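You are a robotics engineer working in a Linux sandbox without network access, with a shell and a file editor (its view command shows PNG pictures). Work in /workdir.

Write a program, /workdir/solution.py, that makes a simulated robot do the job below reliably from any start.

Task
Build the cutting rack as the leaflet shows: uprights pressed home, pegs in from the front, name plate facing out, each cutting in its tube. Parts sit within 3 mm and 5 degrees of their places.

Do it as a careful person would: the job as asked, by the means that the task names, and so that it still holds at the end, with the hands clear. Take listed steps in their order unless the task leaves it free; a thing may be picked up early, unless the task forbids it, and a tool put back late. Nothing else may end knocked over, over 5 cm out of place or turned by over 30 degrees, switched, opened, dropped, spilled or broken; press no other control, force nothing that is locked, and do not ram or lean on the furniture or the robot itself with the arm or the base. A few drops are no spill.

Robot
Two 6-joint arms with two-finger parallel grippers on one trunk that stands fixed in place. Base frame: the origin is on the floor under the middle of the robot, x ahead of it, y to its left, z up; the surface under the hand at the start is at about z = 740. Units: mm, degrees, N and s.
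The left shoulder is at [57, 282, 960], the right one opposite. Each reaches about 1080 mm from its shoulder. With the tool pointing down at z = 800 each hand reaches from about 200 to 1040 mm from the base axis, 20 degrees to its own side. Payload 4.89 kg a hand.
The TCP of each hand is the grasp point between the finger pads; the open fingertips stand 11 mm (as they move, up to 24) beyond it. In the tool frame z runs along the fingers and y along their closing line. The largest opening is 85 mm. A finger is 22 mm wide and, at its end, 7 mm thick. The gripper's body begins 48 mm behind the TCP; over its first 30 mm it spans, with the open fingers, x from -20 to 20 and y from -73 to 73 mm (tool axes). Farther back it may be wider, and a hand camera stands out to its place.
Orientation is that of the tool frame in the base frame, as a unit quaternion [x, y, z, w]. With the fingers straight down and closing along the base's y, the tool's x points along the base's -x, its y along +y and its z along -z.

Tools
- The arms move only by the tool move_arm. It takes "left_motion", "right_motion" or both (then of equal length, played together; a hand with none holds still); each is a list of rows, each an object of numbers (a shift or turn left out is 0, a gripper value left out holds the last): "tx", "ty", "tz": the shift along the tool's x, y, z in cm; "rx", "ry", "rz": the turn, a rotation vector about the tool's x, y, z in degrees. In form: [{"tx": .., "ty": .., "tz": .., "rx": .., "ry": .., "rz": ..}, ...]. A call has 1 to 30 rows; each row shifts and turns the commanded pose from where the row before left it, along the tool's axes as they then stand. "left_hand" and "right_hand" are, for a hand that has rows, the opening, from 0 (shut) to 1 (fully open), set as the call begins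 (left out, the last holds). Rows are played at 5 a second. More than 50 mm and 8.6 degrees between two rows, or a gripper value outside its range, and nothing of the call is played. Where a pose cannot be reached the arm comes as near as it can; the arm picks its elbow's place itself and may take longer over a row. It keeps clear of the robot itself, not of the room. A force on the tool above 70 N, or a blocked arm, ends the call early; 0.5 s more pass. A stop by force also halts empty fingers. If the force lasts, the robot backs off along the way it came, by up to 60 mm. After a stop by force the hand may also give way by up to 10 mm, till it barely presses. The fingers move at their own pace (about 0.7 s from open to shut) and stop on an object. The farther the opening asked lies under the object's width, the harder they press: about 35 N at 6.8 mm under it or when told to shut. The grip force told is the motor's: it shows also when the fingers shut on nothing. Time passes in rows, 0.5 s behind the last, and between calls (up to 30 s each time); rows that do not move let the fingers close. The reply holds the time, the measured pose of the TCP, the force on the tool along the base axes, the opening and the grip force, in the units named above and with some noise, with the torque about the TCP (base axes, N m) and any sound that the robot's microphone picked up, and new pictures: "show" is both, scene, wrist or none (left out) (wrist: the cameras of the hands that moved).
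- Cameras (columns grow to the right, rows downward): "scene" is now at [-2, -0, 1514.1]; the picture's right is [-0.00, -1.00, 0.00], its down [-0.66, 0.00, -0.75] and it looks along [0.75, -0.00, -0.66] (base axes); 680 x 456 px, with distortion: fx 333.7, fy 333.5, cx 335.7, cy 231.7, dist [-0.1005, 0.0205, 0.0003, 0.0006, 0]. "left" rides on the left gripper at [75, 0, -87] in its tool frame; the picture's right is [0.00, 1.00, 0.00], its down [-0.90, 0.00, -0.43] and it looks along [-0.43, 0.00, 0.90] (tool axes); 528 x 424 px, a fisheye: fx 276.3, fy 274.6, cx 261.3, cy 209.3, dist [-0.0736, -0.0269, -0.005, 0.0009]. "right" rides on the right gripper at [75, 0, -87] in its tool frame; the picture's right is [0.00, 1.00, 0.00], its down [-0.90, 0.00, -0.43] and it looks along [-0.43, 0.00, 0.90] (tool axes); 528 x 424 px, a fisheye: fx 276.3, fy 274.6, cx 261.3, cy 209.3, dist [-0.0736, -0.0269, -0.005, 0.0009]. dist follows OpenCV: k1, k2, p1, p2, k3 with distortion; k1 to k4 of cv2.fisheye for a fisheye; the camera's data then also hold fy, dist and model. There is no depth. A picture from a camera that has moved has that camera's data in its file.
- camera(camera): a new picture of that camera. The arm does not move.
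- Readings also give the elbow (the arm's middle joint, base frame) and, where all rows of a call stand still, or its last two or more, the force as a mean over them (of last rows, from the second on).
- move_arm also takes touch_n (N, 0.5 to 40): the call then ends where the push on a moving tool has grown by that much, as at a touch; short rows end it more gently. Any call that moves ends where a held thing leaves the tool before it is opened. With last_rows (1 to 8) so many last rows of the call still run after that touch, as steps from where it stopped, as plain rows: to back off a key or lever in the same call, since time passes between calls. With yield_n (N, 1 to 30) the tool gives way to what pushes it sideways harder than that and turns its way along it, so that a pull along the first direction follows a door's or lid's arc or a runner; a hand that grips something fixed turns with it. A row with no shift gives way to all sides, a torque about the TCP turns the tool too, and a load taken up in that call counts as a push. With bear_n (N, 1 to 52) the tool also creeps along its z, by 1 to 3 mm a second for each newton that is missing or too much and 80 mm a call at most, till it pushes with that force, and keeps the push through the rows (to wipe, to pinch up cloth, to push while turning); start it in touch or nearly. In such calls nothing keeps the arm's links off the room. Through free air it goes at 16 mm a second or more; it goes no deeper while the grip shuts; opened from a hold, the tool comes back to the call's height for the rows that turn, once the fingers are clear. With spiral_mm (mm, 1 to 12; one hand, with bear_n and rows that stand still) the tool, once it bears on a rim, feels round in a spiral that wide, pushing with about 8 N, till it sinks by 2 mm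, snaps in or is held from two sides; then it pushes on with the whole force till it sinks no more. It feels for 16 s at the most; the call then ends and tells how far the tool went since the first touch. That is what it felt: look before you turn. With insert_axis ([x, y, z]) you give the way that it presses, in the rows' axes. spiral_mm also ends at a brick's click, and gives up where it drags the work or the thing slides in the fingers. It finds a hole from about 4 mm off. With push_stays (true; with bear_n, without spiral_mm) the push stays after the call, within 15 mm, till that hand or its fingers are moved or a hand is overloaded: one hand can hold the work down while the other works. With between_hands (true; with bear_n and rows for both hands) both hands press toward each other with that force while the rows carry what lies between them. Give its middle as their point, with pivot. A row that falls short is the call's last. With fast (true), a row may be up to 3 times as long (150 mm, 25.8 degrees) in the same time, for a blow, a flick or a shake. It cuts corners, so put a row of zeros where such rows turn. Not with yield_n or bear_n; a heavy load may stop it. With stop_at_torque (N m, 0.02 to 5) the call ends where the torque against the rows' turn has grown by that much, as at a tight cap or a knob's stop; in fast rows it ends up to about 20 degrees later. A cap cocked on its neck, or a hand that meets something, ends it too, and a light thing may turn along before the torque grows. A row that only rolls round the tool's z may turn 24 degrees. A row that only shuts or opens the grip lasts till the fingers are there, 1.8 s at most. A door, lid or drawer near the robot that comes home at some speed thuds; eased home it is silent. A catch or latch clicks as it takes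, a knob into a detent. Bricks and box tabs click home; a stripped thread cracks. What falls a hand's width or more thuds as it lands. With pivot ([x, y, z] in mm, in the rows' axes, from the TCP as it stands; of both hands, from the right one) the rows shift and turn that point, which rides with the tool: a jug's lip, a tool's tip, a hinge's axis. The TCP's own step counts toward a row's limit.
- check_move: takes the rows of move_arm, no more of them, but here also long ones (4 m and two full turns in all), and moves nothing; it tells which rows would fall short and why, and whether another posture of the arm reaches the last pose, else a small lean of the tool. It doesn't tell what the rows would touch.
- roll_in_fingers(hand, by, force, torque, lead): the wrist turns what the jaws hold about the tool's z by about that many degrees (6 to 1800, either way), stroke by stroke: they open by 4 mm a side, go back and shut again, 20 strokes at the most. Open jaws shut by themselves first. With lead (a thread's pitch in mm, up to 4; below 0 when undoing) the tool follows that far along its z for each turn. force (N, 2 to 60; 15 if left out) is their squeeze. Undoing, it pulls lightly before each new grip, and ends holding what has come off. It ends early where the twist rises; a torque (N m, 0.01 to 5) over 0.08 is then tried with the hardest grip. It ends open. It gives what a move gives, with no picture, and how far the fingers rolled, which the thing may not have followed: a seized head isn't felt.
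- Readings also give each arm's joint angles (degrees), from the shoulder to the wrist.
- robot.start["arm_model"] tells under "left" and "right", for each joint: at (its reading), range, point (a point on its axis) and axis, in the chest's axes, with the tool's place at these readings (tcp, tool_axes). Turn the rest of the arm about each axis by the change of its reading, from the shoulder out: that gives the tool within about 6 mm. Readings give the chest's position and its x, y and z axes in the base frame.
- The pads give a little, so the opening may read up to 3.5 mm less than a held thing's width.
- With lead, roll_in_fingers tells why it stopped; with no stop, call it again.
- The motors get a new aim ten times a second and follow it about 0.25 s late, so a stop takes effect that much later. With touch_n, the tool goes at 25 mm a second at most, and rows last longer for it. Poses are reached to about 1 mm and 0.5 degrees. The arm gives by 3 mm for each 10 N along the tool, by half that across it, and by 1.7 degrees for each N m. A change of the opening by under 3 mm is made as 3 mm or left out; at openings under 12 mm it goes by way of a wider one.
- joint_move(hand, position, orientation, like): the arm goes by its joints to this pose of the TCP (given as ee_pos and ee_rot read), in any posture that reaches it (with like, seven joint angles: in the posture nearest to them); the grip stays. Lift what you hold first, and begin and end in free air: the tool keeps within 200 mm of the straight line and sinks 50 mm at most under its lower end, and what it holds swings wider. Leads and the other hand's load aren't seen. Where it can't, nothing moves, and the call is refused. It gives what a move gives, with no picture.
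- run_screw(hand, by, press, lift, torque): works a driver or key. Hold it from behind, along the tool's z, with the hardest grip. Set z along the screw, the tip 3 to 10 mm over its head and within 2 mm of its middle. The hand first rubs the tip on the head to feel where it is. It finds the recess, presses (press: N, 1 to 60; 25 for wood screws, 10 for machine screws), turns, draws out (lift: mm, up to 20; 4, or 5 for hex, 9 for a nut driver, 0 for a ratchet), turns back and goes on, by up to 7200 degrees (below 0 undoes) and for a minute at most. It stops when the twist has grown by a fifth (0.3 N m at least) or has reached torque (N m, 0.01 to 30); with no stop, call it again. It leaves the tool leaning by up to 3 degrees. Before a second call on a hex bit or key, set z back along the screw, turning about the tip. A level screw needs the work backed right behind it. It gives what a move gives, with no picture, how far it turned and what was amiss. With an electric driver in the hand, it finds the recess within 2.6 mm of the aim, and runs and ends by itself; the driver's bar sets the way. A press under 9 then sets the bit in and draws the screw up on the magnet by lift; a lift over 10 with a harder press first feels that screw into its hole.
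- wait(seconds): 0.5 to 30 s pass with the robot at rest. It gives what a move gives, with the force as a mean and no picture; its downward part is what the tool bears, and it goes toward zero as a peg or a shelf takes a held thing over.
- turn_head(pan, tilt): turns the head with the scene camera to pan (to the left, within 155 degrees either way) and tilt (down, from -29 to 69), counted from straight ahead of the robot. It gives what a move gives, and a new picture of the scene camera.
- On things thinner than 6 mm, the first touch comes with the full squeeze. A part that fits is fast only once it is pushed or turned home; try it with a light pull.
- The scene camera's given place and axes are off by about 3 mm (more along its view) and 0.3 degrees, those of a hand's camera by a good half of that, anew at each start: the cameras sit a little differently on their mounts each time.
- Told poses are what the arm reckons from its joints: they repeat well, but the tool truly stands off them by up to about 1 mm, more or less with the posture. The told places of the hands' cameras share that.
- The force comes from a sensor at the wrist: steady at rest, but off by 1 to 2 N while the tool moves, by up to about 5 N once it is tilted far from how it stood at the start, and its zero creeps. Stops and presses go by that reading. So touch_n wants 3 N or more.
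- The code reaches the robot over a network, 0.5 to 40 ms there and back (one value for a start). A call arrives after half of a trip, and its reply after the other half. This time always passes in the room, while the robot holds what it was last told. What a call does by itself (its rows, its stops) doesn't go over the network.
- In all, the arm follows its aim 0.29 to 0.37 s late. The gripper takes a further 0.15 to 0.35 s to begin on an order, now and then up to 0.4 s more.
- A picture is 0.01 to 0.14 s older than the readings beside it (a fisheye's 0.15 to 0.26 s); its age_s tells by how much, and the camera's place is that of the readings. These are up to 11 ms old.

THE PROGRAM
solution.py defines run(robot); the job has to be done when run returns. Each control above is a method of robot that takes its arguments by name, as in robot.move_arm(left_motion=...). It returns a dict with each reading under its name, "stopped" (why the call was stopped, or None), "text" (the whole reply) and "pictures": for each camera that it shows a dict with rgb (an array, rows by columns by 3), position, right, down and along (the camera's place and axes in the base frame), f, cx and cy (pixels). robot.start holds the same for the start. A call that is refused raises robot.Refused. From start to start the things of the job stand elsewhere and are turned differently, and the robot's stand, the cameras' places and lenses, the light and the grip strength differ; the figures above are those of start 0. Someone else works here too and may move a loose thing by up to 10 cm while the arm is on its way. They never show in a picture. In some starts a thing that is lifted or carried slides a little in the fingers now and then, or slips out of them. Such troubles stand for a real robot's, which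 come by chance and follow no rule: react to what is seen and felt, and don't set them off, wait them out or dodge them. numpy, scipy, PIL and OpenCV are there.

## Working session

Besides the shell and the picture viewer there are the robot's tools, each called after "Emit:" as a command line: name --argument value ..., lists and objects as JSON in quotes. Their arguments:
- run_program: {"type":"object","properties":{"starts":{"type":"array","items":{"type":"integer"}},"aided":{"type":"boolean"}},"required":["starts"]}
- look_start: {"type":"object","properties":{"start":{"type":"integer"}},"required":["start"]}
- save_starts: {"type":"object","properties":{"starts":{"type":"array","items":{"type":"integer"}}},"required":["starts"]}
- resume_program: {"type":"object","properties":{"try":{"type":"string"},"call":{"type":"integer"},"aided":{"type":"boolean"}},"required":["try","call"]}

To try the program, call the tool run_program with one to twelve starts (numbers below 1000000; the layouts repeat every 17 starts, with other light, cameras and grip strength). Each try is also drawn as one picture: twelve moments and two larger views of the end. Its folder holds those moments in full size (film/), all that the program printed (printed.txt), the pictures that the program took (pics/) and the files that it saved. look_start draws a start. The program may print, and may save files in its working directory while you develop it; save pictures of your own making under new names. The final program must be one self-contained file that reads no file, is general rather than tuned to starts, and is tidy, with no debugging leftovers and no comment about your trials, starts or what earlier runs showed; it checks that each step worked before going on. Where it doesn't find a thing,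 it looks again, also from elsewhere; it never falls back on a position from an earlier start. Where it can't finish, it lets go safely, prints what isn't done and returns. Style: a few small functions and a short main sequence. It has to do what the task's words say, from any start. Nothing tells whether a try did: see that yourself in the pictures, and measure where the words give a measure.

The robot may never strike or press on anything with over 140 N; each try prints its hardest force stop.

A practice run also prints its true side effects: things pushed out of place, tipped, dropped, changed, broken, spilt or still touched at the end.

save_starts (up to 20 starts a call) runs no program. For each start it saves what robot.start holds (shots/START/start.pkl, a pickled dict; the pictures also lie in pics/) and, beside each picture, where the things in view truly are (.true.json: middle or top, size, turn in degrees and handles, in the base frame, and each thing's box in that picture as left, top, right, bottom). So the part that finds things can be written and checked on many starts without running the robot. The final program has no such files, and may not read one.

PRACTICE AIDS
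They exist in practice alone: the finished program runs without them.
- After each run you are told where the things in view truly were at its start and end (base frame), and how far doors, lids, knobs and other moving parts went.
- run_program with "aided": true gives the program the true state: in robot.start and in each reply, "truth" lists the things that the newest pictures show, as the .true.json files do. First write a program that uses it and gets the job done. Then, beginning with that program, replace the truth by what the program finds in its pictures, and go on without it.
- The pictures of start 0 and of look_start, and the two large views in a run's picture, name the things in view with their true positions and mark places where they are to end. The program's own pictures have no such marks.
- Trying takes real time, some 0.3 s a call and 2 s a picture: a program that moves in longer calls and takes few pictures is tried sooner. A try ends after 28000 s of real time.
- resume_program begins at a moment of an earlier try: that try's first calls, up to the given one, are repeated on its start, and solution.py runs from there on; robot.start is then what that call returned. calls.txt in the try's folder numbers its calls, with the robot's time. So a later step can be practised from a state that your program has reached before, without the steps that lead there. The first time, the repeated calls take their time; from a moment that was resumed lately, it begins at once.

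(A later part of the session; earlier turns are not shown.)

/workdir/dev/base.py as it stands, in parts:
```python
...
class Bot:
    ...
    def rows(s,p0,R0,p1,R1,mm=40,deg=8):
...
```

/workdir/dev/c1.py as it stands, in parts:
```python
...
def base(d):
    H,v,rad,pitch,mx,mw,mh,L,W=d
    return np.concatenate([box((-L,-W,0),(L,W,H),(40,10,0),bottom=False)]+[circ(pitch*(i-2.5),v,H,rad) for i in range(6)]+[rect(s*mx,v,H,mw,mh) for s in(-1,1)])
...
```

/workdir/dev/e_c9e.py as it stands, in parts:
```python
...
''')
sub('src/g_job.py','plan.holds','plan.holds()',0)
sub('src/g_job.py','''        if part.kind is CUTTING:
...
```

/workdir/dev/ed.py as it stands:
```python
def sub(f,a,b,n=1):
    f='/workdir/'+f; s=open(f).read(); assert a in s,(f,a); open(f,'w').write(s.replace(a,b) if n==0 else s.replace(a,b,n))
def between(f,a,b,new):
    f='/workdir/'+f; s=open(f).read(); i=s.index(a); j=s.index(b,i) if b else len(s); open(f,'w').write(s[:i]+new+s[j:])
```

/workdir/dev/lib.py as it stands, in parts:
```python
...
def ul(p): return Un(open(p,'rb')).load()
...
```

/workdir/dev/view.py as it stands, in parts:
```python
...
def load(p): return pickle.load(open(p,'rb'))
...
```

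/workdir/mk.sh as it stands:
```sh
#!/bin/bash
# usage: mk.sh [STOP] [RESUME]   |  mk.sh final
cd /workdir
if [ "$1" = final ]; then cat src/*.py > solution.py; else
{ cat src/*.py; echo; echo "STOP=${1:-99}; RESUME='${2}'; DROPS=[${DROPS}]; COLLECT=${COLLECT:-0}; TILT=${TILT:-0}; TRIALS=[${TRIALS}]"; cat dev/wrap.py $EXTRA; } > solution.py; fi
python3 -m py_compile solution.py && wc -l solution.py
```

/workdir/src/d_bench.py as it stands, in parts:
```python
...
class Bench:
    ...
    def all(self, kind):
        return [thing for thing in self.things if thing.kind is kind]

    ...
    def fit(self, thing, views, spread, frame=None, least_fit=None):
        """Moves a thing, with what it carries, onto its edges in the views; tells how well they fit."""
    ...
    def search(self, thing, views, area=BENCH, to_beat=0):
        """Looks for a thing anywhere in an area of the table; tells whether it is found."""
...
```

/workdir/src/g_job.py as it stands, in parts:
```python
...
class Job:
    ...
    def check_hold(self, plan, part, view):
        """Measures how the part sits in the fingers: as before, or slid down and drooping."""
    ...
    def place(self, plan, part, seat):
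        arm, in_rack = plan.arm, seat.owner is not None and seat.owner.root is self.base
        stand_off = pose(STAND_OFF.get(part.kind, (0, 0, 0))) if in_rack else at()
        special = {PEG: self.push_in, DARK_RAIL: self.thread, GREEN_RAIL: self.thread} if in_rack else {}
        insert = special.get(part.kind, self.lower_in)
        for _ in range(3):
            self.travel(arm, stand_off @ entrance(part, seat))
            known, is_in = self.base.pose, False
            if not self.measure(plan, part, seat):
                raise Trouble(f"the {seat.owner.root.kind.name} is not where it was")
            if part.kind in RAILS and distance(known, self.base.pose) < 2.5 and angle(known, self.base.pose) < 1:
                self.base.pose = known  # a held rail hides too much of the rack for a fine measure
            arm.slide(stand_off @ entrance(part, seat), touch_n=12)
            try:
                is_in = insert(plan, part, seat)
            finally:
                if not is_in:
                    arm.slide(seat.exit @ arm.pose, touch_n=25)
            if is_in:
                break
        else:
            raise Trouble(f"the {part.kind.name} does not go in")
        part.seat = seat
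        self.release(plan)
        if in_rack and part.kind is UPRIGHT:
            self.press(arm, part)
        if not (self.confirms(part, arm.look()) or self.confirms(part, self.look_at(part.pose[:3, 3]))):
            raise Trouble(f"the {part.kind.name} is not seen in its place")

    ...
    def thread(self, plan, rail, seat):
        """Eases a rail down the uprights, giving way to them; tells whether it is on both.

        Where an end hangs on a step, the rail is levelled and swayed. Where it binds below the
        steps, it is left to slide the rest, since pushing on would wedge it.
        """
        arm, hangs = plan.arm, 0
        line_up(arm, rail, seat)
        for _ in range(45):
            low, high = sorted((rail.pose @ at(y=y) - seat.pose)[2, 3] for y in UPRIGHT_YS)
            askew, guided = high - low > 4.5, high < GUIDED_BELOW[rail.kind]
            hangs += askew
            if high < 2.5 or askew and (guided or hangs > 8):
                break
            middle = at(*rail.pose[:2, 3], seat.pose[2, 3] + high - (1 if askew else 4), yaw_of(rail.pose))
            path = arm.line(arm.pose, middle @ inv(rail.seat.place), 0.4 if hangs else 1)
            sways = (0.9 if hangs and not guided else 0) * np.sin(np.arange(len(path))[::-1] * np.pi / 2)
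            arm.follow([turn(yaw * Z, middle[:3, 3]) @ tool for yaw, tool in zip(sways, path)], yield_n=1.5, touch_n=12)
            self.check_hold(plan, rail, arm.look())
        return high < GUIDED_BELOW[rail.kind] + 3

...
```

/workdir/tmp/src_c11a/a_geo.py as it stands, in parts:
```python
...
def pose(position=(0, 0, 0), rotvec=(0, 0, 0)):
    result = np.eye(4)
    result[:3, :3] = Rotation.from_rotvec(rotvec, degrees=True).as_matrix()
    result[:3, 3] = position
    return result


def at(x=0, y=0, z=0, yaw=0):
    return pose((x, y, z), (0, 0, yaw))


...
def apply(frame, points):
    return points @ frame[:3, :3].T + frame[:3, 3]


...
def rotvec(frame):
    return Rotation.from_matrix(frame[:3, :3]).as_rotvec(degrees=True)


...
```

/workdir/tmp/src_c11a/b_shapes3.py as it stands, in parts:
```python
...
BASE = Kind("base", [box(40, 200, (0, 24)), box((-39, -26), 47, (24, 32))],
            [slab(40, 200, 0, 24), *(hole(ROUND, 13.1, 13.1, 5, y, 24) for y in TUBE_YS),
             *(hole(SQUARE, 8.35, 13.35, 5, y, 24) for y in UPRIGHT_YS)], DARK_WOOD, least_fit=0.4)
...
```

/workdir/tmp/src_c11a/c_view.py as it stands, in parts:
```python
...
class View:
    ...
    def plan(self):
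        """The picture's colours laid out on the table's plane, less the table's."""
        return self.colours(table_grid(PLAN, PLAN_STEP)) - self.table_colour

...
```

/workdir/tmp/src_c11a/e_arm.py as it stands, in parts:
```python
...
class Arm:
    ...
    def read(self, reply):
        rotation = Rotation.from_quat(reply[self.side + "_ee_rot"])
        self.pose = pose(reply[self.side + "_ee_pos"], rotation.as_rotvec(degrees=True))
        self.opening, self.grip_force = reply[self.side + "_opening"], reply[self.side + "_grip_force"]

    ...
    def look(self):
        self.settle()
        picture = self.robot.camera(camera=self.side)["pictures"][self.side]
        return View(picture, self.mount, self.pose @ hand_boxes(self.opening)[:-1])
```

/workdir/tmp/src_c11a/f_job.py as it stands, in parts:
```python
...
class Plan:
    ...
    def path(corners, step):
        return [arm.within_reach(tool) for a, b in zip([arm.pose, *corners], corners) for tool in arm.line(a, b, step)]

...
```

```bash
cd /workdir && cat > dev/seq.py <<'E'
import glob,json,sys,numpy as np
d=glob.glob(f'/workdir/runs/{sys.argv[1]}')[0]; lo,hi=map(int,sys.argv[2:4]); out=[]
for f in sorted(glob.glob(d+'/pics/*.json')):
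    n=f.split('/')[-1][:-5]; i=int(n.split('_')[0])
    if lo<=i<=hi:
        j=json.load(open(f)); p,r,dn,a=(np.array(j[k]) for k in ('position','right','down','along'))
        x=-.903*dn-.43*a; z=-.43*dn+.903*a; t=p-75*x+87*z
        out.append(f'{i}{n.split("_")[1][0]}:'+','.join(f'{v:.0f}' for v in t))
print('  '.join(out))
E
python3 dev/seq.py 059_start234 55 130; echo; python3 dev/seq.py 059_start234 440 850; echo;  python3 dev/seq.py 059_start244 400 620
```

```text
55l:696,346,939  59l:709,433,940  64l:916,266,930  69l:916,266,862  75l:916,267,890  82l:890,266,940  86l:913,267,931  91l:914,267,861  96l:915,266,890  100l:847,183,883  105l:847,183,856  117l:849,184,961  123r:912,-268,930  127r:914,-267,863

442l:841,267,870  447l:841,265,905  453l:816,266,940  458l:840,267,940  462l:841,267,869  467l:840,267,905  470l:846,137,975  475l:847,139,869  480l:847,138,937  484l:786,266,941  488l:786,266,870  493l:786,266,905  496l:845,85,975  502l:845,86,869  506l:845,86,938  510l:728,266,939  514l:728,267,870  519l:728,266,904  522l:840,34,975  532l:840,34,868  536l:840,34,937  541r:836,-268,940  545r:836,-270,869  551r:836,-268,905  554r:837,-19,984  563r:837,-20,879  567r:837,-20,949  571r:783,-269,939  576r:784,-270,871  581r:784,-269,905  584r:836,-70,976  591r:836,-71,869  595r:836,-71,939  599r:729,-270,940  604r:728,-269,872  609r:728,-269,905  612r:835,-121,975  617r:835,-121,869  621r:834,-121,938  625r:877,-365,913  629r:878,-365,844  635r:878,-364,916  638r:846,134,968  643r:845,132,894  647r:844,132,964  652l:863,372,912  656l:862,373,843  662l:863,372,916  681l:842,370,989  685l:862,373,912  689l:863,373,842  694l:863,373,915  699l:832,-118,970  703l:832,-116,895  707l:832,-116,966  711l:917,397,912  715l:918,396,842  720l:919,396,916  723l:837,-68,969  729l:836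,-68,893  733l:836,-68,962  738r:995,-397,913  742r:994,-395,844  747r:995,-394,916  750r:840,29,970  755r:840,27,895  760r:840,27,965  765l:841,35,965  769l:841,36,893  774l:841,36,968  777l:838,-15,967  781l:839,-15,893  785l:838,-15,963  790r:815,-17,987  794r:936,-378,913  798r:937,-378,842  803r:937,-378,917  807r:841,30,970  813r:840,31,895  817r:840,31,965  823l:975,421,914  827l:974,420,844  832l:973,421,916  835l:844,88,969  839l:844,89,895  843l:843,89,965

402r:837,97,792  406r:837,98,861  412l:907,375,939  417l:908,374,870  422l:908,374,905  428l:882,374,941  432l:907,374,940  436l:906,376,869  442l:906,374,905  445l:883,225,974  456l:880,223,869  461l:880,223,939  465l:852,377,940  469l:854,377,870  474l:852,376,905  477l:879,172,976  487l:880,172,869  491l:880,172,939  495l:796,380,940  499l:796,380,871  504l:796,379,904  507l:877,121,975  518l:878,120,868  522l:878,120,938  527r:837,-168,943  532r:835,-169,873  537r:835,-168,908  540r:873,65,978  545r:875,65,871  549r:875,65,940  555l:785,-162,937  559l:783,-163,869  564l:783,-165,905  567l:877,17,974  573l:878,17,868  577l:877,17,937  583r:728,-166,940  587r:730,-167,871  592r:729,-166,905  595r:876,-37,976  600r:878,-37,869  604r:878,-36,940  611l:793,-248,912  615l:793,-249,842  620l:792,-249,916
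```

```bash
cd /workdir && sed -n '/=== STEP 3/,/=== STEP 4/p' runs/060_start244/log.txt | grep -v ' base sup' | cut -c1-135 | head -90
```

```text
[216|312] === STEP 3 green rail (resume call 216) real 319
[219|316] PICK green rail  [992.3  90.2 752. ] left cost 12.4 w 52 o 66 at [-2.3 54.8 18.5] z [0.15, -0.34, -0.93] yaw -92 spare 3
[221|320]   l grip 66.0 -> 65.9 0.1 F [1.6, -0.1, -1.7] 
[223|322]   fit130 v223 green rail sup 0.99 d -1.3 0.4 0.0 / 0.00 0.00 -0.01  at 991.0 90.6 1.03
[225|327]   l move touch_n=6 err [0.4 0.7 0.3] -0.11yaw F [1.8, -0.4, -1.7] T-0.07 65.9 
[227|328]   fit131 v227 green rail sup 0.97 d 0.1 -0.1 -0.0 / 0.00 0.00 0.02  at 991.1 90.5 1.05
[229|331]   l grip 44.0 -> 52.8 35.4 F [1.7, -0.4, -1.7] 
[230|333]   l move touch_n=25 err [-0.3 -0.9 -0.2] 0.02yaw F [2.5, 0.2, -3.0] T-0.13 52.8 
[232|334]   fit132 v232 green rail HELD sup 0.98 d 0.1 0.5 0.0 / -0.03 -0.04 0.59
[232|334]   fit133 v232 green rail HELD sup 0.99 d 0.1 0.5 -0.0 / -0.02 -0.03 0.58
[232|334]   fit134 v232 green rail HELD sup 0.99 d 0.1 -0.0 -0.0 / -0.01 0.01 0.06
[232|334] PLACE green rail [879.6  95.  834. ]
[235|339]   fit135 v235 green rail HELD sup 0.99 d 0.1 -0.1 0.2 / 0.01 -0.01 -0.06
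[235|339]   fit136 v235 green rail HELD sup 0.99 d 0.1 -0.1 0.3 / -0.01 0.01 -0.06
[235|339]   fit137 v235 green rail HELD sup 0.99 d 0.1 0.0 -0.1 / -0.00 -0.02 -0.01
[236|340]   l move touch_n=12 err [0.3 0.3 0. ] -0.15yaw F [1.5, 0.3, -3.2] T-0.08 52.8 
[237|344]   l move touch_n=12 err [ 0.6 -0.  -0.1] -0.23yaw F [1.8, 0.0, -2.3] T-0.07 52.8 
[238|345]   l move touch_n=12 err [-0.6  0.2  0.6] 0.30yaw F [2.4, -0.6, -2.7] T-0.10 52.8 
[239|346]   l move touch_n=12 err [ 0.7 -0.4 -0.7] -0.16yaw F [1.6, -0.3, -2.6] T-0.08 52.8 
[240|347]   l move touch_n=12 err [-0.1 -0.2  0.1] 0.34yaw F [2.0, -1.2, -2.8] T-0.07 52.8 
[241|348]   l move touch_n=12 err [-0.3  0.7  0.1] -0.33yaw F [1.8, 0.0, -2.2] T-0.07 52.8 
[242|348]   l move touch_n=12 err [-0.4 -0.3 -0.5] 0.28yaw F [2.4, 0.5, -2.9] T-0.12 52.8 
[243|350]   l move yield_n=1.5 touch_n=12 err [ 0.  -0.2  0.5] 0.07yaw F [2.0, 0.1, -2.1] T-0.09 52.8 
[245|351]   fit139 v245 green rail HELD sup 0.99 d -0.0 -0.2 -0.0 / -0.00 0.03 0.08
[245|351]   fit140 v245 green rail HELD sup 0.99 d -0.1 -0.2 -0.0 / -0.01 0.04 0.08
[245|351]   fit141 v245 green rail HELD sup 0.99 d -0.0 -0.0 -0.0 / -0.01 -0.01 0.01
[246|352]   l move yield_n=1.5 touch_n=12 err [ 0.1 -0.1 -0.1] -0.00yaw F [2.1, 0.3, -1.9] T-0.09 52.8 
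[248|353]   fit142 v248 green rail HELD sup 0.97 d 0.0 -0.2 0.1 / 0.00 0.01 -0.00
[248|353]   fit143 v248 green rail HELD sup 0.98 d 0.0 -0.2 0.1 / -0.02 0.02 0.00
[248|353]   fit144 v248 green rail HELD sup 0.97 d 0.0 -0.0 0.0 / -0.02 0.00 0.00
[249|355]   l move yield_n=1.5 touch_n=12 err [-0.2 -0.1 -0.3] -0.00yaw F [2.0, 0.4, -2.3] T-0.08 52.8 
[251|356]   fit145 v251 green rail HELD sup 0.98 d -0.1 0.3 -0.1 / -0.02 0.00 0.01
[251|356]   fit146 v251 green rail HELD sup 0.98 d -0.1 0.3 -0.1 / -0.01 0.01 0.01
[251|356]   fit147 v251 green rail HELD sup 0.98 d -0.0 0.0 0.0 / -0.00 -0.00 -0.00
[252|358]   l move yield_n=1.5 touch_n=12 err [0.3 0.3 1.4] -0.30yaw F [4.4, 0.4, 0.2] T-0.19 52.8 
[254|359]   fit148 v254 green rail HELD sup 0.93 d -0.2 0.2 -0.2 / -0.03 0.23 0.03
[254|359]   fit149 v254 green rail HELD sup 0.98 d -0.1 0.1 -0.4 / -0.01 0.52 -0.07
[254|359]   fit150 v254 green rail HELD sup 0.98 d -0.0 0.0 0.0 / -0.01 -0.01 -0.00
[255|360]   l move yield_n=1.5 touch_n=12 err [-0.3 -0.   1.5] -0.16yaw F [5.4, -0.2, -0.5] T-0.45 52.8 
[257|361]   fit151 v257 green rail HELD sup 0.55 d -0.0 -0.1 -0.0 / 0.02 0.07 -0.13
[257|361]   fit152 v257 green rail HELD sup 0.98 d -0.0 0.2 0.0 / -0.02 1.53 -0.01
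[257|361]   fit153 v257 green rail HELD sup 0.97 d -0.0 0.0 -0.0 / -0.01 -0.01 -0.00
[258|364]   l move yield_n=1.5 touch_n=12 err [-0.3 -0.1 -0.6] -0.03yaw F [2.4, -0.1, -2.7] T-0.38 52.8 
[260|365]   fit154 v260 green rail HELD sup 0.46 d -0.0 -0.0 0.0 / -0.00 -0.00 -0.00
[260|365]   fit155 v260 green rail HELD sup 0.97 d 0.0 -0.7 -0.1 / 0.01 2.01 -0.10
[260|365]   fit156 v260 green rail HELD sup 0.94 d -0.0 0.0 0.0 / -0.01 0.04 -0.01
[261|368]   l move yield_n=1.5 touch_n=12 err [-0.2 -0.1 -0.4] -0.12yaw F [0.5, 0.2, -3.1] T-0.55 52.8 
[263|369]   fit157 v263 green rail HELD sup 0.39 d 0.0 0.0 0.0 / 0.00 -0.00 0.00
[263|369]   fit158 v263 green rail HELD sup 0.96 d -0.0 0.1 -0.6 / 0.02 2.14 0.11
[263|369]   fit159 v263 green rail HELD sup 0.95 d -0.1 0.0 0.0 / 0.00 0.03 0.00
[264|372]   l move yield_n=1.5 touch_n=12 err [-0.4 -0.6  0.3] -0.18yaw F [-0.9, 0.4, -3.5] T-0.68 52.8 
[266|373]   fit160 v266 green rail HELD sup 0.44 d 0.0 0.0 0.0 / -0.00 0.00 0.00
[266|373]   fit161 v266 green rail HELD sup 0.94 d 0.1 0.3 0.0 / 0.01 2.25 0.13
[266|373]   fit162 v266 green rail HELD sup 0.94 d 0.0 0.0 -0.0 / 0.02 0.01 0.00
[267|376]   l move yield_n=1.5 touch_n=12 err [-0.  -0.2 -1.3] 0.01yaw F [-0.8, 0.3, -3.9] T-0.89 52.8 
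[269|378]   fit163 v269 green rail HELD sup 0.38 d 0.0 -0.0 0.0 / 0.00 -0.00 -0.00
[269|378]   fit164 v269 green rail HELD sup 0.96 d -0.3 -0.3 -0.1 / 0.08 3.96 0.47
[269|378]   fit165 v269 green rail HELD sup 0.93 d -0.1 -0.1 0.1 / 0.01 0.04 0.07
[270|382]   l move yield_n=1.5 touch_n=12 err [ 0.2 -0.4 -0.6] -0.42yaw F [0.1, -1.7, -4.6] T-0.82 52.8 
[272|383]   fit166 v272 green rail HELD sup 0.31 d -0.0 0.0 0.0 / -0.00 -0.00 -0.00
[272|383]   fit167 v272 green rail HELD sup 0.93 d -0.3 -0.3 0.1 / 0.12 4.76 0.28
[272|383]   fit168 v272 green rail HELD sup 0.94 d 0.4 0.0 -0.2 / 0.12 0.10 0.18
[273|389]   l move yield_n=1.5 touch_n=12 err [-0.1 -1.6 -0.6] -0.29yaw F [-0.9, -1.3, -3.9] T-1.20 53.2 
[275|390]   fit169 v275 green rail HELD sup 0.37 d 0.0 -0.0 -0.0 / -0.00 -0.00 0.00
[275|390]   fit170 v275 green rail HELD sup 0.71 d -0.1 -0.3 0.1 / 0.01 6.34 0.16
[275|390]   fit171 v275 green rail HELD sup 0.71 d 0.1 0.6 0.2 / 0.02 0.18 0.15
[277|398]   l move yield_n=1.5 touch_n=12 err [-1.1  0.1 -0.3] -0.17yaw F [3.7, -0.1, -4.0] T-0.38 52.8 
[279|399]   fit172 v279 green rail HELD sup 0.43 d -0.0 0.0 0.0 / 0.00 0.00 -0.00
[279|399]   fit173 v279 green rail HELD sup 0.83 d 0.0 -0.0 2.2 / 0.01 8.92 0.01
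[279|399]   fit174 v279 green rail HELD sup 0.00 d 0.0 0.0 0.0 / 0.00 0.00 -0.00
[281|410]   l move yield_n=1.5 touch_n=12 err [-0.2 -0.1  0.5] -0.06yaw F [4.2, -0.1, -4.5] T-0.49 52.8 
[283|411]   fit175 v283 green rail HELD sup 0.00 d 0.0 -0.0 0.0 / -0.00 0.00 -0.00
[283|411]   fit176 v283 green rail HELD sup 0.00 d 0.0 -0.0 0.0 / -0.00 -0.00 -0.00
[283|411]   fit177 v283 green rail HELD sup 0.00 d 0.0 -0.0 0.0 / -0.00 -0.00 -0.00
[283|411] TROUBLE in check_hold : the green rail has moved in the fingers
[284|414]   l move touch_n=25 err [-0.2 -0.3  0.2] 0.03yaw F [4.2, 0.3, -4.5] T-0.51 52.8 
[284|414] RECOVER green rail
[284|414] PLACE green rail [992.3  90.2 752. ]
[287|418]   fit178 v287 green rail HELD sup 0.00 d -0.0 -0.0 0.0 / -0.00 0.00 -0.00
[287|418]   fit179 v287 green rail HELD sup 0.00 d 0.0 0.0 0.0 / -0.00 -0.00 -0.00
[287|418]   fit180 v287 green rail HELD sup 0.00 d 0.0 0.0 0.0 / -0.00 -0.00 -0.00
[287|418] TROUBLE in check_hold : the green rail has moved in the fingers
[288|421]   !! stopped in row 12 (left hand): the arm was blocked (forearm on something outside); the commanded pose is now the measure
[288|421]   l move touch_n=4 err [ 4.6  0.2 28.1] 0.05yaw F [3.9, 0.1, -4.5] T-0.45 52.8 stopped in row 12 
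[289|422]   l grip 66.0 -> 66.3 0.0 F [3.9, -0.2, -2.6] 
[293|431]   fit183 v293 green rail sup 0.29 d 0.0 0.0 0.0 / 0.00 0.00 -0.00
[293|431]   fit184 v293 green rail sup 0.30 d 0.0 0.0 0.0 / 0.00 0.00 -0.00
[296|433]   fit185 v296 green rail sup 0.26 d 0.0 0.0 0.0 / 0.00 0.00 -0.00  at 880.1 94.7 -0.45
[296|433]   fit186 v296 green rail sup 0.26 d 0.0 0.0 0.0 / 0.00 0.00 -0.00  at 880.1 94.7 -0.45
[296|433]   fit187 v296 green rail sup 0.35 d 0.0 0.0 0.0 / 0.00 0.00 -0.00  at 880.1 94.7 -0.45
```

```bash
cd /workdir && export OMP_NUM_THREADS=1 OPENBLAS_NUM_THREADS=1 && sed -n '/=== STEP 3/,/=== STEP 4/p' runs/060_start244/log.txt | sed -n '/RECOVER green/,$p' | grep -v ' fit[0-9]' | cut -c1-135 | head -70; cd dev; cat sv.py; python3 - <<'E'
from lib import *
d='/workdir/runs/060_start244'
for i in (137,141,144,147,150,153,156,159,162,165,168,171,174):
    b,t,ids,sp,fr=ul(f'{d}/f{i}.pkl'); base=b.all(BASE)[0]; S=base.pose@at(5,0,94); r=inv(S)@t.pose
    print(i,apply(r,175*Y),apply(r,-175*Y),rotvec(r),'tool z',t.seat.owner.pose[:3,2])
E
python3 sv.py 060_start244 257 269 283 293
```

```text
[284|414] RECOVER green rail
[284|414] PLACE green rail [992.3  90.2 752. ]
[287|418] TROUBLE in check_hold : the green rail has moved in the fingers
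[288|421]   !! stopped in row 12 (left hand): the arm was blocked (forearm on something outside); the commanded pose is now the measure
[288|421]   l move touch_n=4 err [ 4.6  0.2 28.1] 0.05yaw F [3.9, 0.1, -4.5] T-0.45 52.8 stopped in row 12 
[289|422]   l grip 66.0 -> 66.3 0.0 F [3.9, -0.2, -2.6] 
[306|449]   l move err [ 0.1 -0.2  4.4] 0.34yaw F [0.4, -1.1, -0.4] T0.00 66.3 
[311|466]   l move err [-3.1 -2.9 -1. ] -0.45yaw F [-0.1, 0.1, -0.2] T0.01 66.3 
[313|468]   TRACE green rail True [1007.3   90.   756. ] up [-0.0, 0.0, 1.0]
[313|468] RECOVERED None 1007.3 90.0 752.0 / 0.00 0.00 4.39
[316|480] PICK green rail  [1007.3   90.   752. ] left cost 14.9 w 52 o 66 at [-2.3 80.8 18.5] z [0.17, -0.33, -0.93] yaw -89 spare 3
[318|484]   l grip 66.0 -> 66.3 0.0 F [1.5, -0.2, -1.1] 
[322|490]   l move touch_n=6 err [ 0.3 -0.2  0.9] 0.38yaw F [2.0, -0.3, -0.8] T-0.07 66.3 
[326|494]   l grip 44.0 -> 52.4 35.1 F [2.1, -0.5, 0.3] 
[327|496]   l move touch_n=25 err [0.3 0.  0. ] 0.00yaw F [2.3, -0.5, -3.0] T-0.11 52.4 
[330|500]   l move touch_n=4 err [ 0.5 -0.2  1.2] 0.08yaw F [2.8, -0.3, -0.8] T-0.06 52.4 stopped in row 8 (
[330|500] TROUBLE in pick : the green rail does not come up with the hand
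[330|500] RECOVER green rail
[331|501]   l grip 66.0 -> 66.3 0.0 F [2.4, -0.7, -1.3] 
[353|545]   l move err [-0.4  2.  -4.5] 0.24yaw F [-0.3, 0.1, 0.2] T0.01 66.3 
[355|546]   TRACE green rail True [1008.5   90.1  756. ] up [-0.0, 0.0, 1.0]
[355|546] RECOVERED None 1008.5 90.1 752.0 / 0.00 0.00 4.69
[358|559] PICK green rail  [1008.5   90.1  752. ] left cost 15.2 w 52 o 66 at [-2.3 80.8 18.5] z [0.17, -0.33, -0.93] yaw 91 spare 2
[360|562]   l grip 66.0 -> 66.3 0.0 F [1.9, 0.3, -0.9] 
[364|568]   l move touch_n=6 err [ 0.3 -0.3  0.4] 0.01yaw F [2.1, -0.6, -1.7] T-0.07 66.3 
[368|572]   l grip 44.0 -> 52.4 35.1 F [2.1, 0.5, -1.9] 
[369|575]   l move touch_n=25 err [-0.1 -0.1 -0.5] 0.00yaw F [2.1, 0.1, -2.5] T-0.10 52.4 
[372|578]   l move touch_n=4 err [0.  0.8 0.8] -0.02yaw F [3.5, 0.3, 1.1] T-0.14 52.4 
[372|578] TROUBLE in pick : the green rail does not come up with the hand
[372|578] RECOVER green rail
[373|579]   l grip 66.0 -> 66.3 0.1 F [1.4, 0.4, -1.8] 
[397|624]   TRACE green rail True [1008.9   90.2  756. ] up [-0.0, 0.0, 1.0]
[397|624] RECOVERED None 1008.9 90.2 752.0 / 0.00 0.00 5.13
[400|636] PICK green rail  [1008.9   90.2  752. ] left cost 15.5 w 52 o 66 at [-3.1 54.8 18.4] z [0.23, -0.32, -0.92] yaw -89 spare 6
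[402|640]   l grip 66.0 -> 66.3 0.1 F [2.1, 0.1, -1.6] 
[406|646]   l move touch_n=6 err [-0.3 -0.5  0. ] -0.18yaw F [1.7, -0.5, -2.2] T-0.04 66.3 
[410|650]   l grip 43.6 -> 52.4 29.0 F [1.2, 0.8, -1.7] 
[411|652]   l move touch_n=25 err [0.3 0.2 0.1] 0.02yaw F [1.5, 0.6, -2.5] T-0.09 52.4 
[413|653] PLACE green rail [879.7  94.8 834. ]
[417|660]   l move touch_n=12 err [-0.4  0.4 -0.4] 0.26yaw F [1.6, 0.5, -2.2] T-0.08 52.4 
[418|664]   l move touch_n=12 err [-0.1  0.  -0.7] -0.30yaw F [1.7, -0.3, -2.2] T-0.06 52.4 
[419|665]   l move touch_n=12 err [ 1.  -0.3  0.1] 0.32yaw F [1.9, 0.5, -2.4] T-0.11 52.4 
[420|666]   l move touch_n=12 err [0.1 0.2 0.4] -0.24yaw F [1.4, -0.2, -2.9] T-0.07 52.4 
[421|667]   l move touch_n=12 err [-0.   0.2  0.3] -0.16yaw F [1.7, -0.2, -2.5] T-0.08 52.4 
[422|668]   l move yield_n=1.5 touch_n=12 err [-0.7 -0.1 -0.2] -0.03yaw F [2.2, 0.6, -2.7] T-0.11 52.4 
[425|671]   l move yield_n=1.5 touch_n=12 err [ 0.3 -0.3  0. ] -0.00yaw F [1.2, 0.0, -2.5] T-0.04 52.4 
[428|674]   l move yield_n=1.5 touch_n=12 err [-0.4 -0.1 -0.7] 0.05yaw F [2.2, 0.2, -2.2] T-0.10 52.4 
[431|676]   l move yield_n=1.5 touch_n=12 err [-0.1 -0.1  0.3] 0.01yaw F [1.8, -0.2, -2.5] T-0.05 52.4 
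[434|679]   l move yield_n=1.5 touch_n=12 err [ 0.3 -0.2  0.1] 0.08yaw F [5.2, -1.2, -2.4] T0.01 52.4 
[437|681]   l move yield_n=1.5 touch_n=12 err [0.1 0.1 0.3] -0.11yaw F [2.3, -0.2, -2.8] T-0.10 52.4 
[440|684]   l move yield_n=1.5 touch_n=12 err [ 0.1 -0.1 -0.2] 0.00yaw F [2.5, 0.4, -2.5] T-0.16 52.4 
[443|686]   l move yield_n=1.5 touch_n=12 err [-0.1  0.2 -0.6] -0.08yaw F [3.0, 0.1, -2.1] T-0.19 52.4 
[446|689]   l move yield_n=1.5 touch_n=12 err [-0.4 -0.1  0.4] -0.23yaw F [5.3, -0.3, -2.6] T-0.49 52.4 
[449|691]   l grip 66.0 -> 65.5 0.1 F [1.9, -0.2, -2.8] 
[452|695] === STEP 4 peg (resume call 452) real 710
# show views: sv.py run ids...
from lib import *
run=glob.glob(f'/workdir/runs/{sys.argv[1]}*')[0]; k=float(os.environ.get('K',1.5)); n=int(os.environ.get('N',2))
ims=[cv2.resize(lv(f'{run}/v{i}.pkl').lens['rgb'],None,fx=k,fy=k,interpolation=cv2.INTER_CUBIC)[::-1,::-1] for i in sys.argv[2:]]
while len(ims)%n: ims.append(ims[0]*0)
save('/workdir/tmp/'+os.environ.get('O','a')+'.png',stack([stack(ims[i:i+n],1) for i in range(0,len(ims),n)],0))
137 [-75.25 175.58  44.81] [ -76.13 -174.42   44.61] [ 0.03  0.1  -0.14] tool z [ 0.14 -0.35 -0.93]
141 [ -0.98 174.46  41.52] [   0.68 -175.53   40.92] [0.1  0.12 0.27] tool z [ 0.15 -0.34 -0.93]
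144 [ -1.11 174.52  37.22] [   0.58 -175.48   36.58] [0.1  0.11 0.28] tool z [ 0.15 -0.34 -0.93]
147 [ -0.88 174.37  33.49] [   0.78 -175.63   32.87] [0.1  0.12 0.27] tool z [ 0.15 -0.34 -0.93]
150 [ -0.29 174.66  31.16] [   0.04 -175.32   27.21] [ 0.65 -0.12  0.05] tool z [ 0.15 -0.34 -0.93]
153 [ -0.01 174.66  30.93] [  -0.03 -175.21   21.44] [ 1.55 -0.35 -0.01] tool z [ 0.15 -0.35 -0.92]
156 [ -1.92 174.76  33.21] [   0.21 -175.06   22.32] [1.78 0.41 0.36] tool z [ 0.14 -0.38 -0.92]
159 [ -2.42 174.79  37.07] [   0.5  -174.95   24.  ] [2.14 0.27 0.48] tool z [ 0.14 -0.41 -0.9 ]
162 [ -2.71 174.54  42.77] [   0.52 -174.97   24.55] [2.98 0.19 0.53] tool z [ 0.14 -0.43 -0.89]
165 [ -3.39 174.32  48.9 ] [   0.79 -174.95   26.62] [3.65 0.24 0.69] tool z [ 0.14 -0.48 -0.87]
168 [ -3.73 173.81  57.64] [   0.71 -174.91   28.07] [4.85 0.16 0.73] tool z [ 0.14 -0.53 -0.83]
171 [ -5.13 172.85  70.7 ] [   1.37 -174.77   30.48] [6.59 0.86 1.12] tool z [ 0.13 -0.6  -0.79]
174 [ -6.58 173.44  86.49] [   3.86 -172.36   33.44] [8.72 0.16 1.73] tool z [ 0.14 -0.69 -0.71]
```

View /workdir/tmp/a.png

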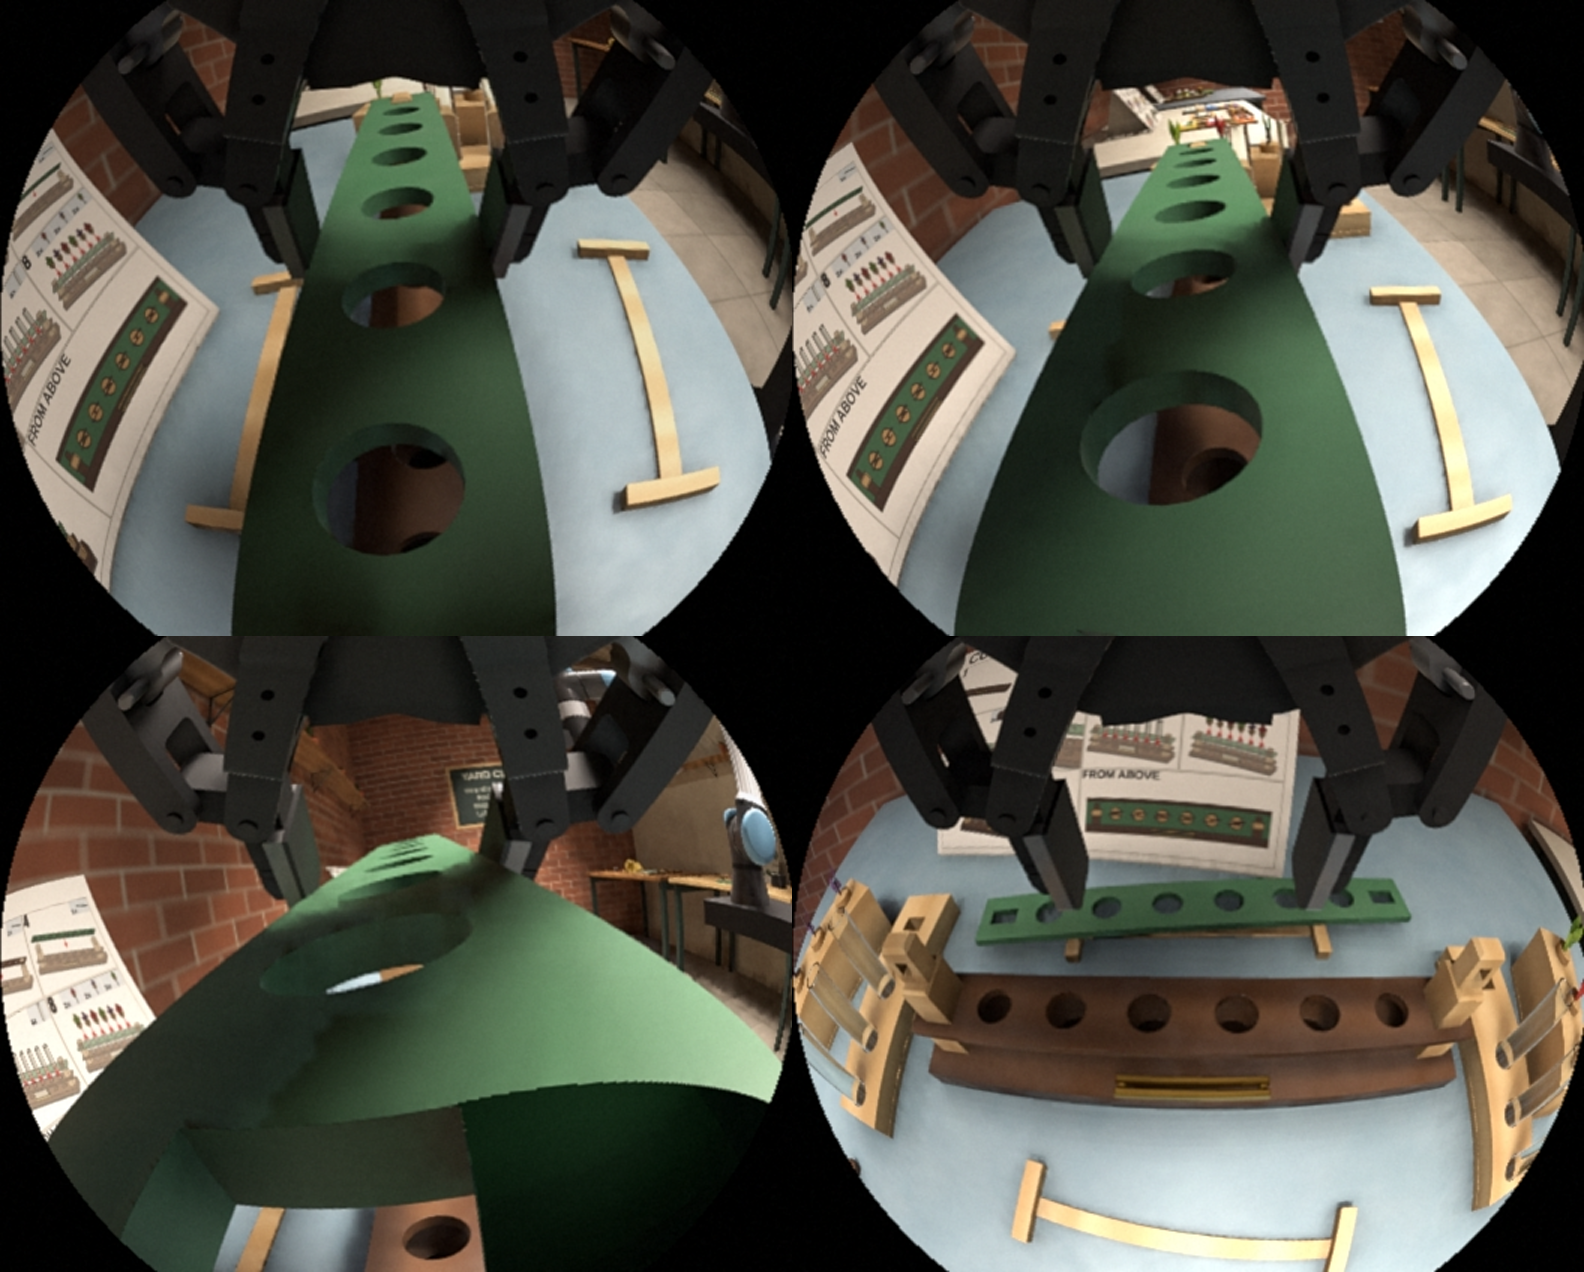

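```bash
cd /workdir && cat > dev/sp.py <<'E'
# show pics: sp.py run:id ...
import glob,sys,cv2,os,numpy as np
k=float(os.environ.get('K',1.5)); n=int(os.environ.get('N',4)); c=eval(os.environ.get('C','0,424,0,528')); T=[]
for a in sys.argv[1:]:
    r,i=a.split(':'); im=cv2.imread(glob.glob(f'/workdir/runs/{r}/pics/{int(i):03d}_*.png')[0])[::-1,::-1][c[0]:c[1],c[2]:c[3]]
    im=cv2.resize(im,None,fx=k,fy=k,interpolation=cv2.INTER_CUBIC); cv2.putText(im,a[-7:],(4,16),0,.55,(255,255,255),1); T.append(im)
while len(T)%n: T.append(0*T[0])
cv2.imwrite('/workdir/tmp/a.png',np.vstack([np.hstack(T[i:i+n]) for i in range(0,len(T),n)]))
E
A=059_start234; B=059_start244; K=1.6 C=60,300,150,380 python3 dev/sp.py $A:69 $A:75 $A:96 $A:662 $A:442 $A:447 $A:467 $A:694 $B:417 $B:422 $B:442 $A:681
```

```text
(no output)
```

View /workdir/tmp/a.png

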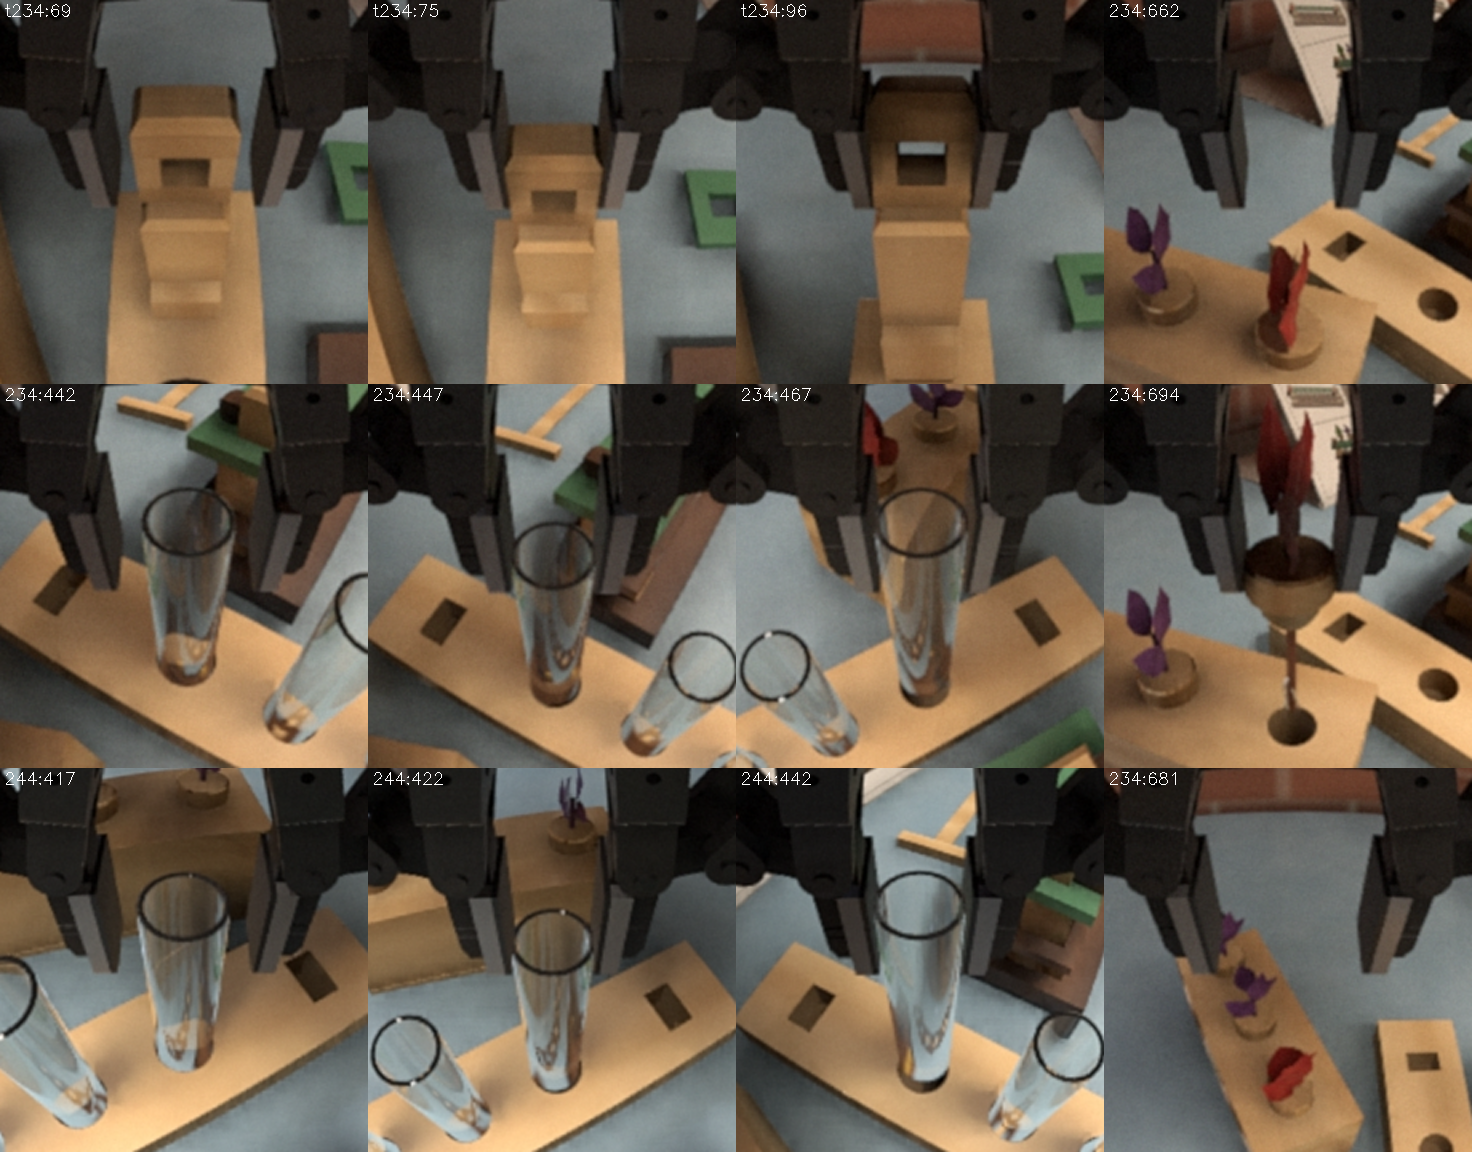

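```bash
cd /workdir && python3 - <<'E'
import glob,re,collections
picks=collections.Counter(); ev=[]
for f in sorted(glob.glob('runs/*/log.txt')):
    r=f[5:-8]
    if int(r[:3])<25: continue
    L=open(f).read().split('\n'); phase=None; inj=False
    for i,l in enumerate(L):
        m=re.search(r'\] (PICK|PLACE) (upright|dark|green|peg|name|tube|cutting)',l)
        if m:
            phase=m[1],m[2]; inj=False
            if m[1]=='PICK': picks[m[2]]+=1
        if 'INJECTED' in l: inj=True
        if 'TROUBLE' in l and not inj and re.search('in the fingers|come up|ended early',l): ev.append((phase[1],phase[0],l.split(':',1)[1][5:70].split(' ',1)[1][-40:],r.replace('start','')))
print(picks)
D=collections.defaultdict(list)
for e in ev: D[e[:3]].append(e[3])
for k,v in sorted(D.items()): print(k,len(v),' '.join(v[:14]))
E
grep -h '!! ' runs/0[3-6]*/log.txt | sed 's/.*!! //; s/stopped in row [0-9]* ([a-z]* hand)//' | cut -c1-70 | sort | uniq -c | sort -rn | head -12
```

```text
Counter({'cutting': 359, 'upright': 195, 'tube': 191, 'peg': 162, 'dark': 130, 'green': 94, 'name': 58})
('cutting', 'PICK', 'is not in the fingers') 7 053_204 053_208 053_208 053_208 053_212 053_212 053_27
('cutting', 'PLACE', 'is not in the fingers') 1 053_13
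('dark', 'PICK', 'rail is not in the fingers') 48 041_103 041_103 041_103 041_103 041_103 041_103 041_103 041_103 041_103 041_103 041_103 041_103 041_105 041_105
('dark', 'PLACE', 'n row 7 (right hand): the held thing lef') 1 031_135
('dark', 'PLACE', 'rail is not in the fingers') 1 042_103
('green', 'PICK', 'rail does not come up with the hand') 4 031_119 057_222 060_244 060_244
('green', 'PLACE', 'n row 11 (right hand): the held thing le') 1 028_115
('green', 'PLACE', 'n row 4 (right hand): the held thing lef') 1 045_205
('green', 'PLACE', 'n row 5 (right hand): the held thing lef') 1 039_113
('green', 'PLACE', 'rail has moved in the fingers') 4 028_115 032_128 060_244 060_244
('green', 'PLACE', 'rail is not in the fingers') 2 028_112 031_128
('name', 'PLACE', 'ended early: fell short') 2 044_106 044_106
('name', 'PLACE', 'n row 23 (right hand): the force on the ') 1 044_104
('name', 'PLACE', 'n row 26 (left hand): the force on the t') 1 044_107
('name', 'PLACE', 'n row 6 (right hand): the held thing lef') 1 055_214
('tube', 'PICK', 'has moved in the fingers') 1 055_220
('upright', 'PICK', 'does not come up with the hand') 1 057_230
('upright', 'PLACE', 'has moved in the fingers') 3 040_102 055_216 055_216
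('upright', 'PLACE', 'is not in the fingers') 1 055_216
('upright', 'PLACE', 'n row 4 (left hand): the held thing left') 1 041_103
    139  | ['heard: snap']
     16 : the held thing left the tool; the commanded pose is now the measured
     14  | ['heard: thud']
      7 : it sank and bears again, or is held from two sides; the commanded po
      2  | ['heard: thud, thud']
      1 : the force on the tool passed its limit at 84 N (the readings are fro
      1 : the force on the tool passed its limit at 75 N (the readings are fro
      1 : the force on the tool changed by as much as was asked; the commanded
      1 : the arm was blocked (forearm on something outside); the commanded po
```

```bash
cd /workdir/dev && python3 - <<'E'
from ed import *
sub('src/g_job.py','''        arm, hangs = plan.arm, 0
''','''        arm, hangs, reached = plan.arm, 0, np.inf
''')
sub('src/g_job.py','''            hangs += askew
''','''            hangs, reached = hangs + askew, min(reached, high)
''')
sub('src/g_job.py','seat.pose[2, 3] + high - (1 if askew else 4)','seat.pose[2, 3] + reached - (1 if askew else 4)')
sub('src/g_job.py','''            if is_in:
                break
        else:''','''            if is_in:
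                break
            self.check_hold(plan, part, arm.look())
        else:''')
E
cd .. && ./mk.sh 4 /workdir/runs/060_start244/ck3.pkl
```

```text
1549 solution.py
```

Emit:
resume_program --try "060_start244" --call 216

```text
start 244: the program ran to its end; ended at 383 s after 66 calls; force stops 0; side effects: none; picture: runs/061_start244/film.png
truly, at the start (base frame, mm): rack base middle [875.0, 95.0, 756.0], turned -91.0 degrees; locking peg middle [697.0, 421.0, 749.0], turned -114.0 degrees; locking peg middle [745.0, 538.0, 749.0], turned -99.0 degrees; dark rail middle [739.0, 101.0, 756.0], turned -100.0 degrees; green rail middle [991.0, 91.0, 756.0], turned -89.0 degrees; rooting tube middle [798.0, 380.0, 808.0], turned -93.0 degrees; pothos cutting middle [794.0, -255.0, 812.0], turned -103.0 degrees; rooting tube middle [853.0, 377.0, 808.0], turned -93.0 degrees; inch plant cutting middle [984.0, 476.0, 812.0], turned -111.0 degrees; rooting tube middle [908.0, 374.0, 808.0], turned -93.0 degrees; coleus cutting middle [872.0, 519.0, 812.0], turned -111.0 degrees; rooting tube middle [730.0, -165.0, 808.0], turned -90.0 degrees; pothos cutting middle [911.0, -281.0, 812.0], turned -103.0 degrees; rooting tube middle [785.0, -165.0, 808.0], turned -90.0 degrees; inch plant cutting middle [928.0, 497.0, 812.0], turned -111.0 degrees; rooting tube middle [840.0, -165.0, 808.0], turned -90.0 degrees
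truly, at the end (base frame, mm): rack base middle [875.0, 95.0, 756.0], turned -91.0 degrees; locking peg middle [697.0, 421.0, 749.0], turned -114.0 degrees; locking peg middle [745.0, 538.0, 749.0], turned -99.0 degrees; dark rail middle [881.0, 95.0, 793.0], turned -91.0 degrees; green rail middle [880.0, 95.0, 838.0], turned -91.0 degrees; rooting tube middle [798.0, 380.0, 808.0], turned -93.0 degrees; pothos cutting middle [794.0, -255.0, 812.0], turned -103.0 degrees; rooting tube middle [853.0, 377.0, 808.0], turned -93.0 degrees; inch plant cutting middle [984.0, 476.0, 812.0], turned -111.0 degrees; rooting tube middle [908.0, 374.0, 808.0], turned -93.0 degrees; coleus cutting middle [872.0, 519.0, 812.0], turned -111.0 degrees; rooting tube middle [730.0, -165.0, 808.0], turned -90.0 degrees; pothos cutting middle [911.0, -281.0, 812.0], turned -103.0 degrees; rooting tube middle [785.0, -165.0, 808.0], turned -90.0 degrees; inch plant cutting middle [928.0, 497.0, 812.0], turned -111.0 degrees; rooting tube middle [840.0, -165.0, 808.0], turned -90.0 degrees
```

```bash
cd /workdir/dev && export OMP_NUM_THREADS=1 OPENBLAS_NUM_THREADS=1 && cat > t47.py <<'E'
# rail end heights while threading
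from lib import *
import re
for d in sorted(sum((glob.glob(f'/workdir/runs/{r}*') for r in sys.argv[1:]),[])):
    if not os.path.exists(d+'/log.txt'): continue
    L=open(d+'/log.txt').read().split('\n'); rows={}
    for i,l in enumerate(L):
        if 'yield_n' in l:
            m=re.search(r'fit(\d+) v\d+ (\w+ rail) HELD',L[i+3])
            if not m: continue
            b,t,ids,sp,fr=ul(f'{d}/f{m[1]}.pkl'); S=b.all(BASE)[0].pose@at(5,0,94 if 'green' in m[2] else 48.7); r=inv(S)@t.pose
            rows.setdefault(m[2],[]).append((apply(r,175*Y)[2],apply(r,-175*Y)[2]))
    for k,a in rows.items():
        if sum(abs(p-q)>4.5 for p,q in a)>=int(os.environ.get('H',0)): print(d[14:],k[0],' '.join(f'{p:.0f}/{q:.0f}' for p,q in a if max(p,q)<(35 if k[0]=='g' else 50)))
E
python3 t47.py 061; H=2 python3 t47.py 053 055 057 060
```

```text
061_start244 g 32/30 28/29 24/25 21/20 17/16 13/13 10/9 6/7 2/3 0/1
055_start213 d 48/48 46/44 42/42 39/38 36/34 32/30 29/26 27/22 22/19 19/16 15/12 12/8 8/3
055_start214 d 49/47 46/44 43/40 40/35 38/32 33/30
055_start214 g 32/29 27/26 24/23 20/21 19/13
055_start215 d 49/48 46/44 44/41 44/37 38/33
055_start215 g 35/34 32/32 32/29 27/26 25/23 22/19 20/18 15/16 14/11 14/9 14/7
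055_start216 g 33/33 29/29 25/25 21/21 17/17 14/14 10/12 6/12 3/12
055_start218 d 50/50 46/45 40/45 37/43 32/43 41/40 38/34 31/32 31/26 23/26 23/21 19/18 14/13 11/9 8/6 4/3 2/1
055_start229 d 48/47 44/43 43/37 41/35
057_start222 d 46/47 43/44 41/40 37/36 34/33 32/30 30/24 26/23 22/19 17/17 13/14 11/8 8/6 4/4 2/-0
057_start222 g 28/32 19/30 23/32 27/32 27/32 26/29 23/25 22/21 16/19 12/17 9/14
057_start227 d 48/50 46/44 41/45 35/43 39/42 38/41 37/40 31/34 26/32 23/30 17/29
057_start246 d 47/49 45/45 43/39 43/34 42/40 39/36 38/34 37/30 37/24
060_start234 d 46/48 43/44 42/38 38/37 34/33 32/28 28/24 24/20 21/15 17/12 15/9 11/5 4/1 2/1
060_start244 g 33/33 31/27 31/21 33/22 31/32 27/28 25/25 22/20 20/14 19/8
```

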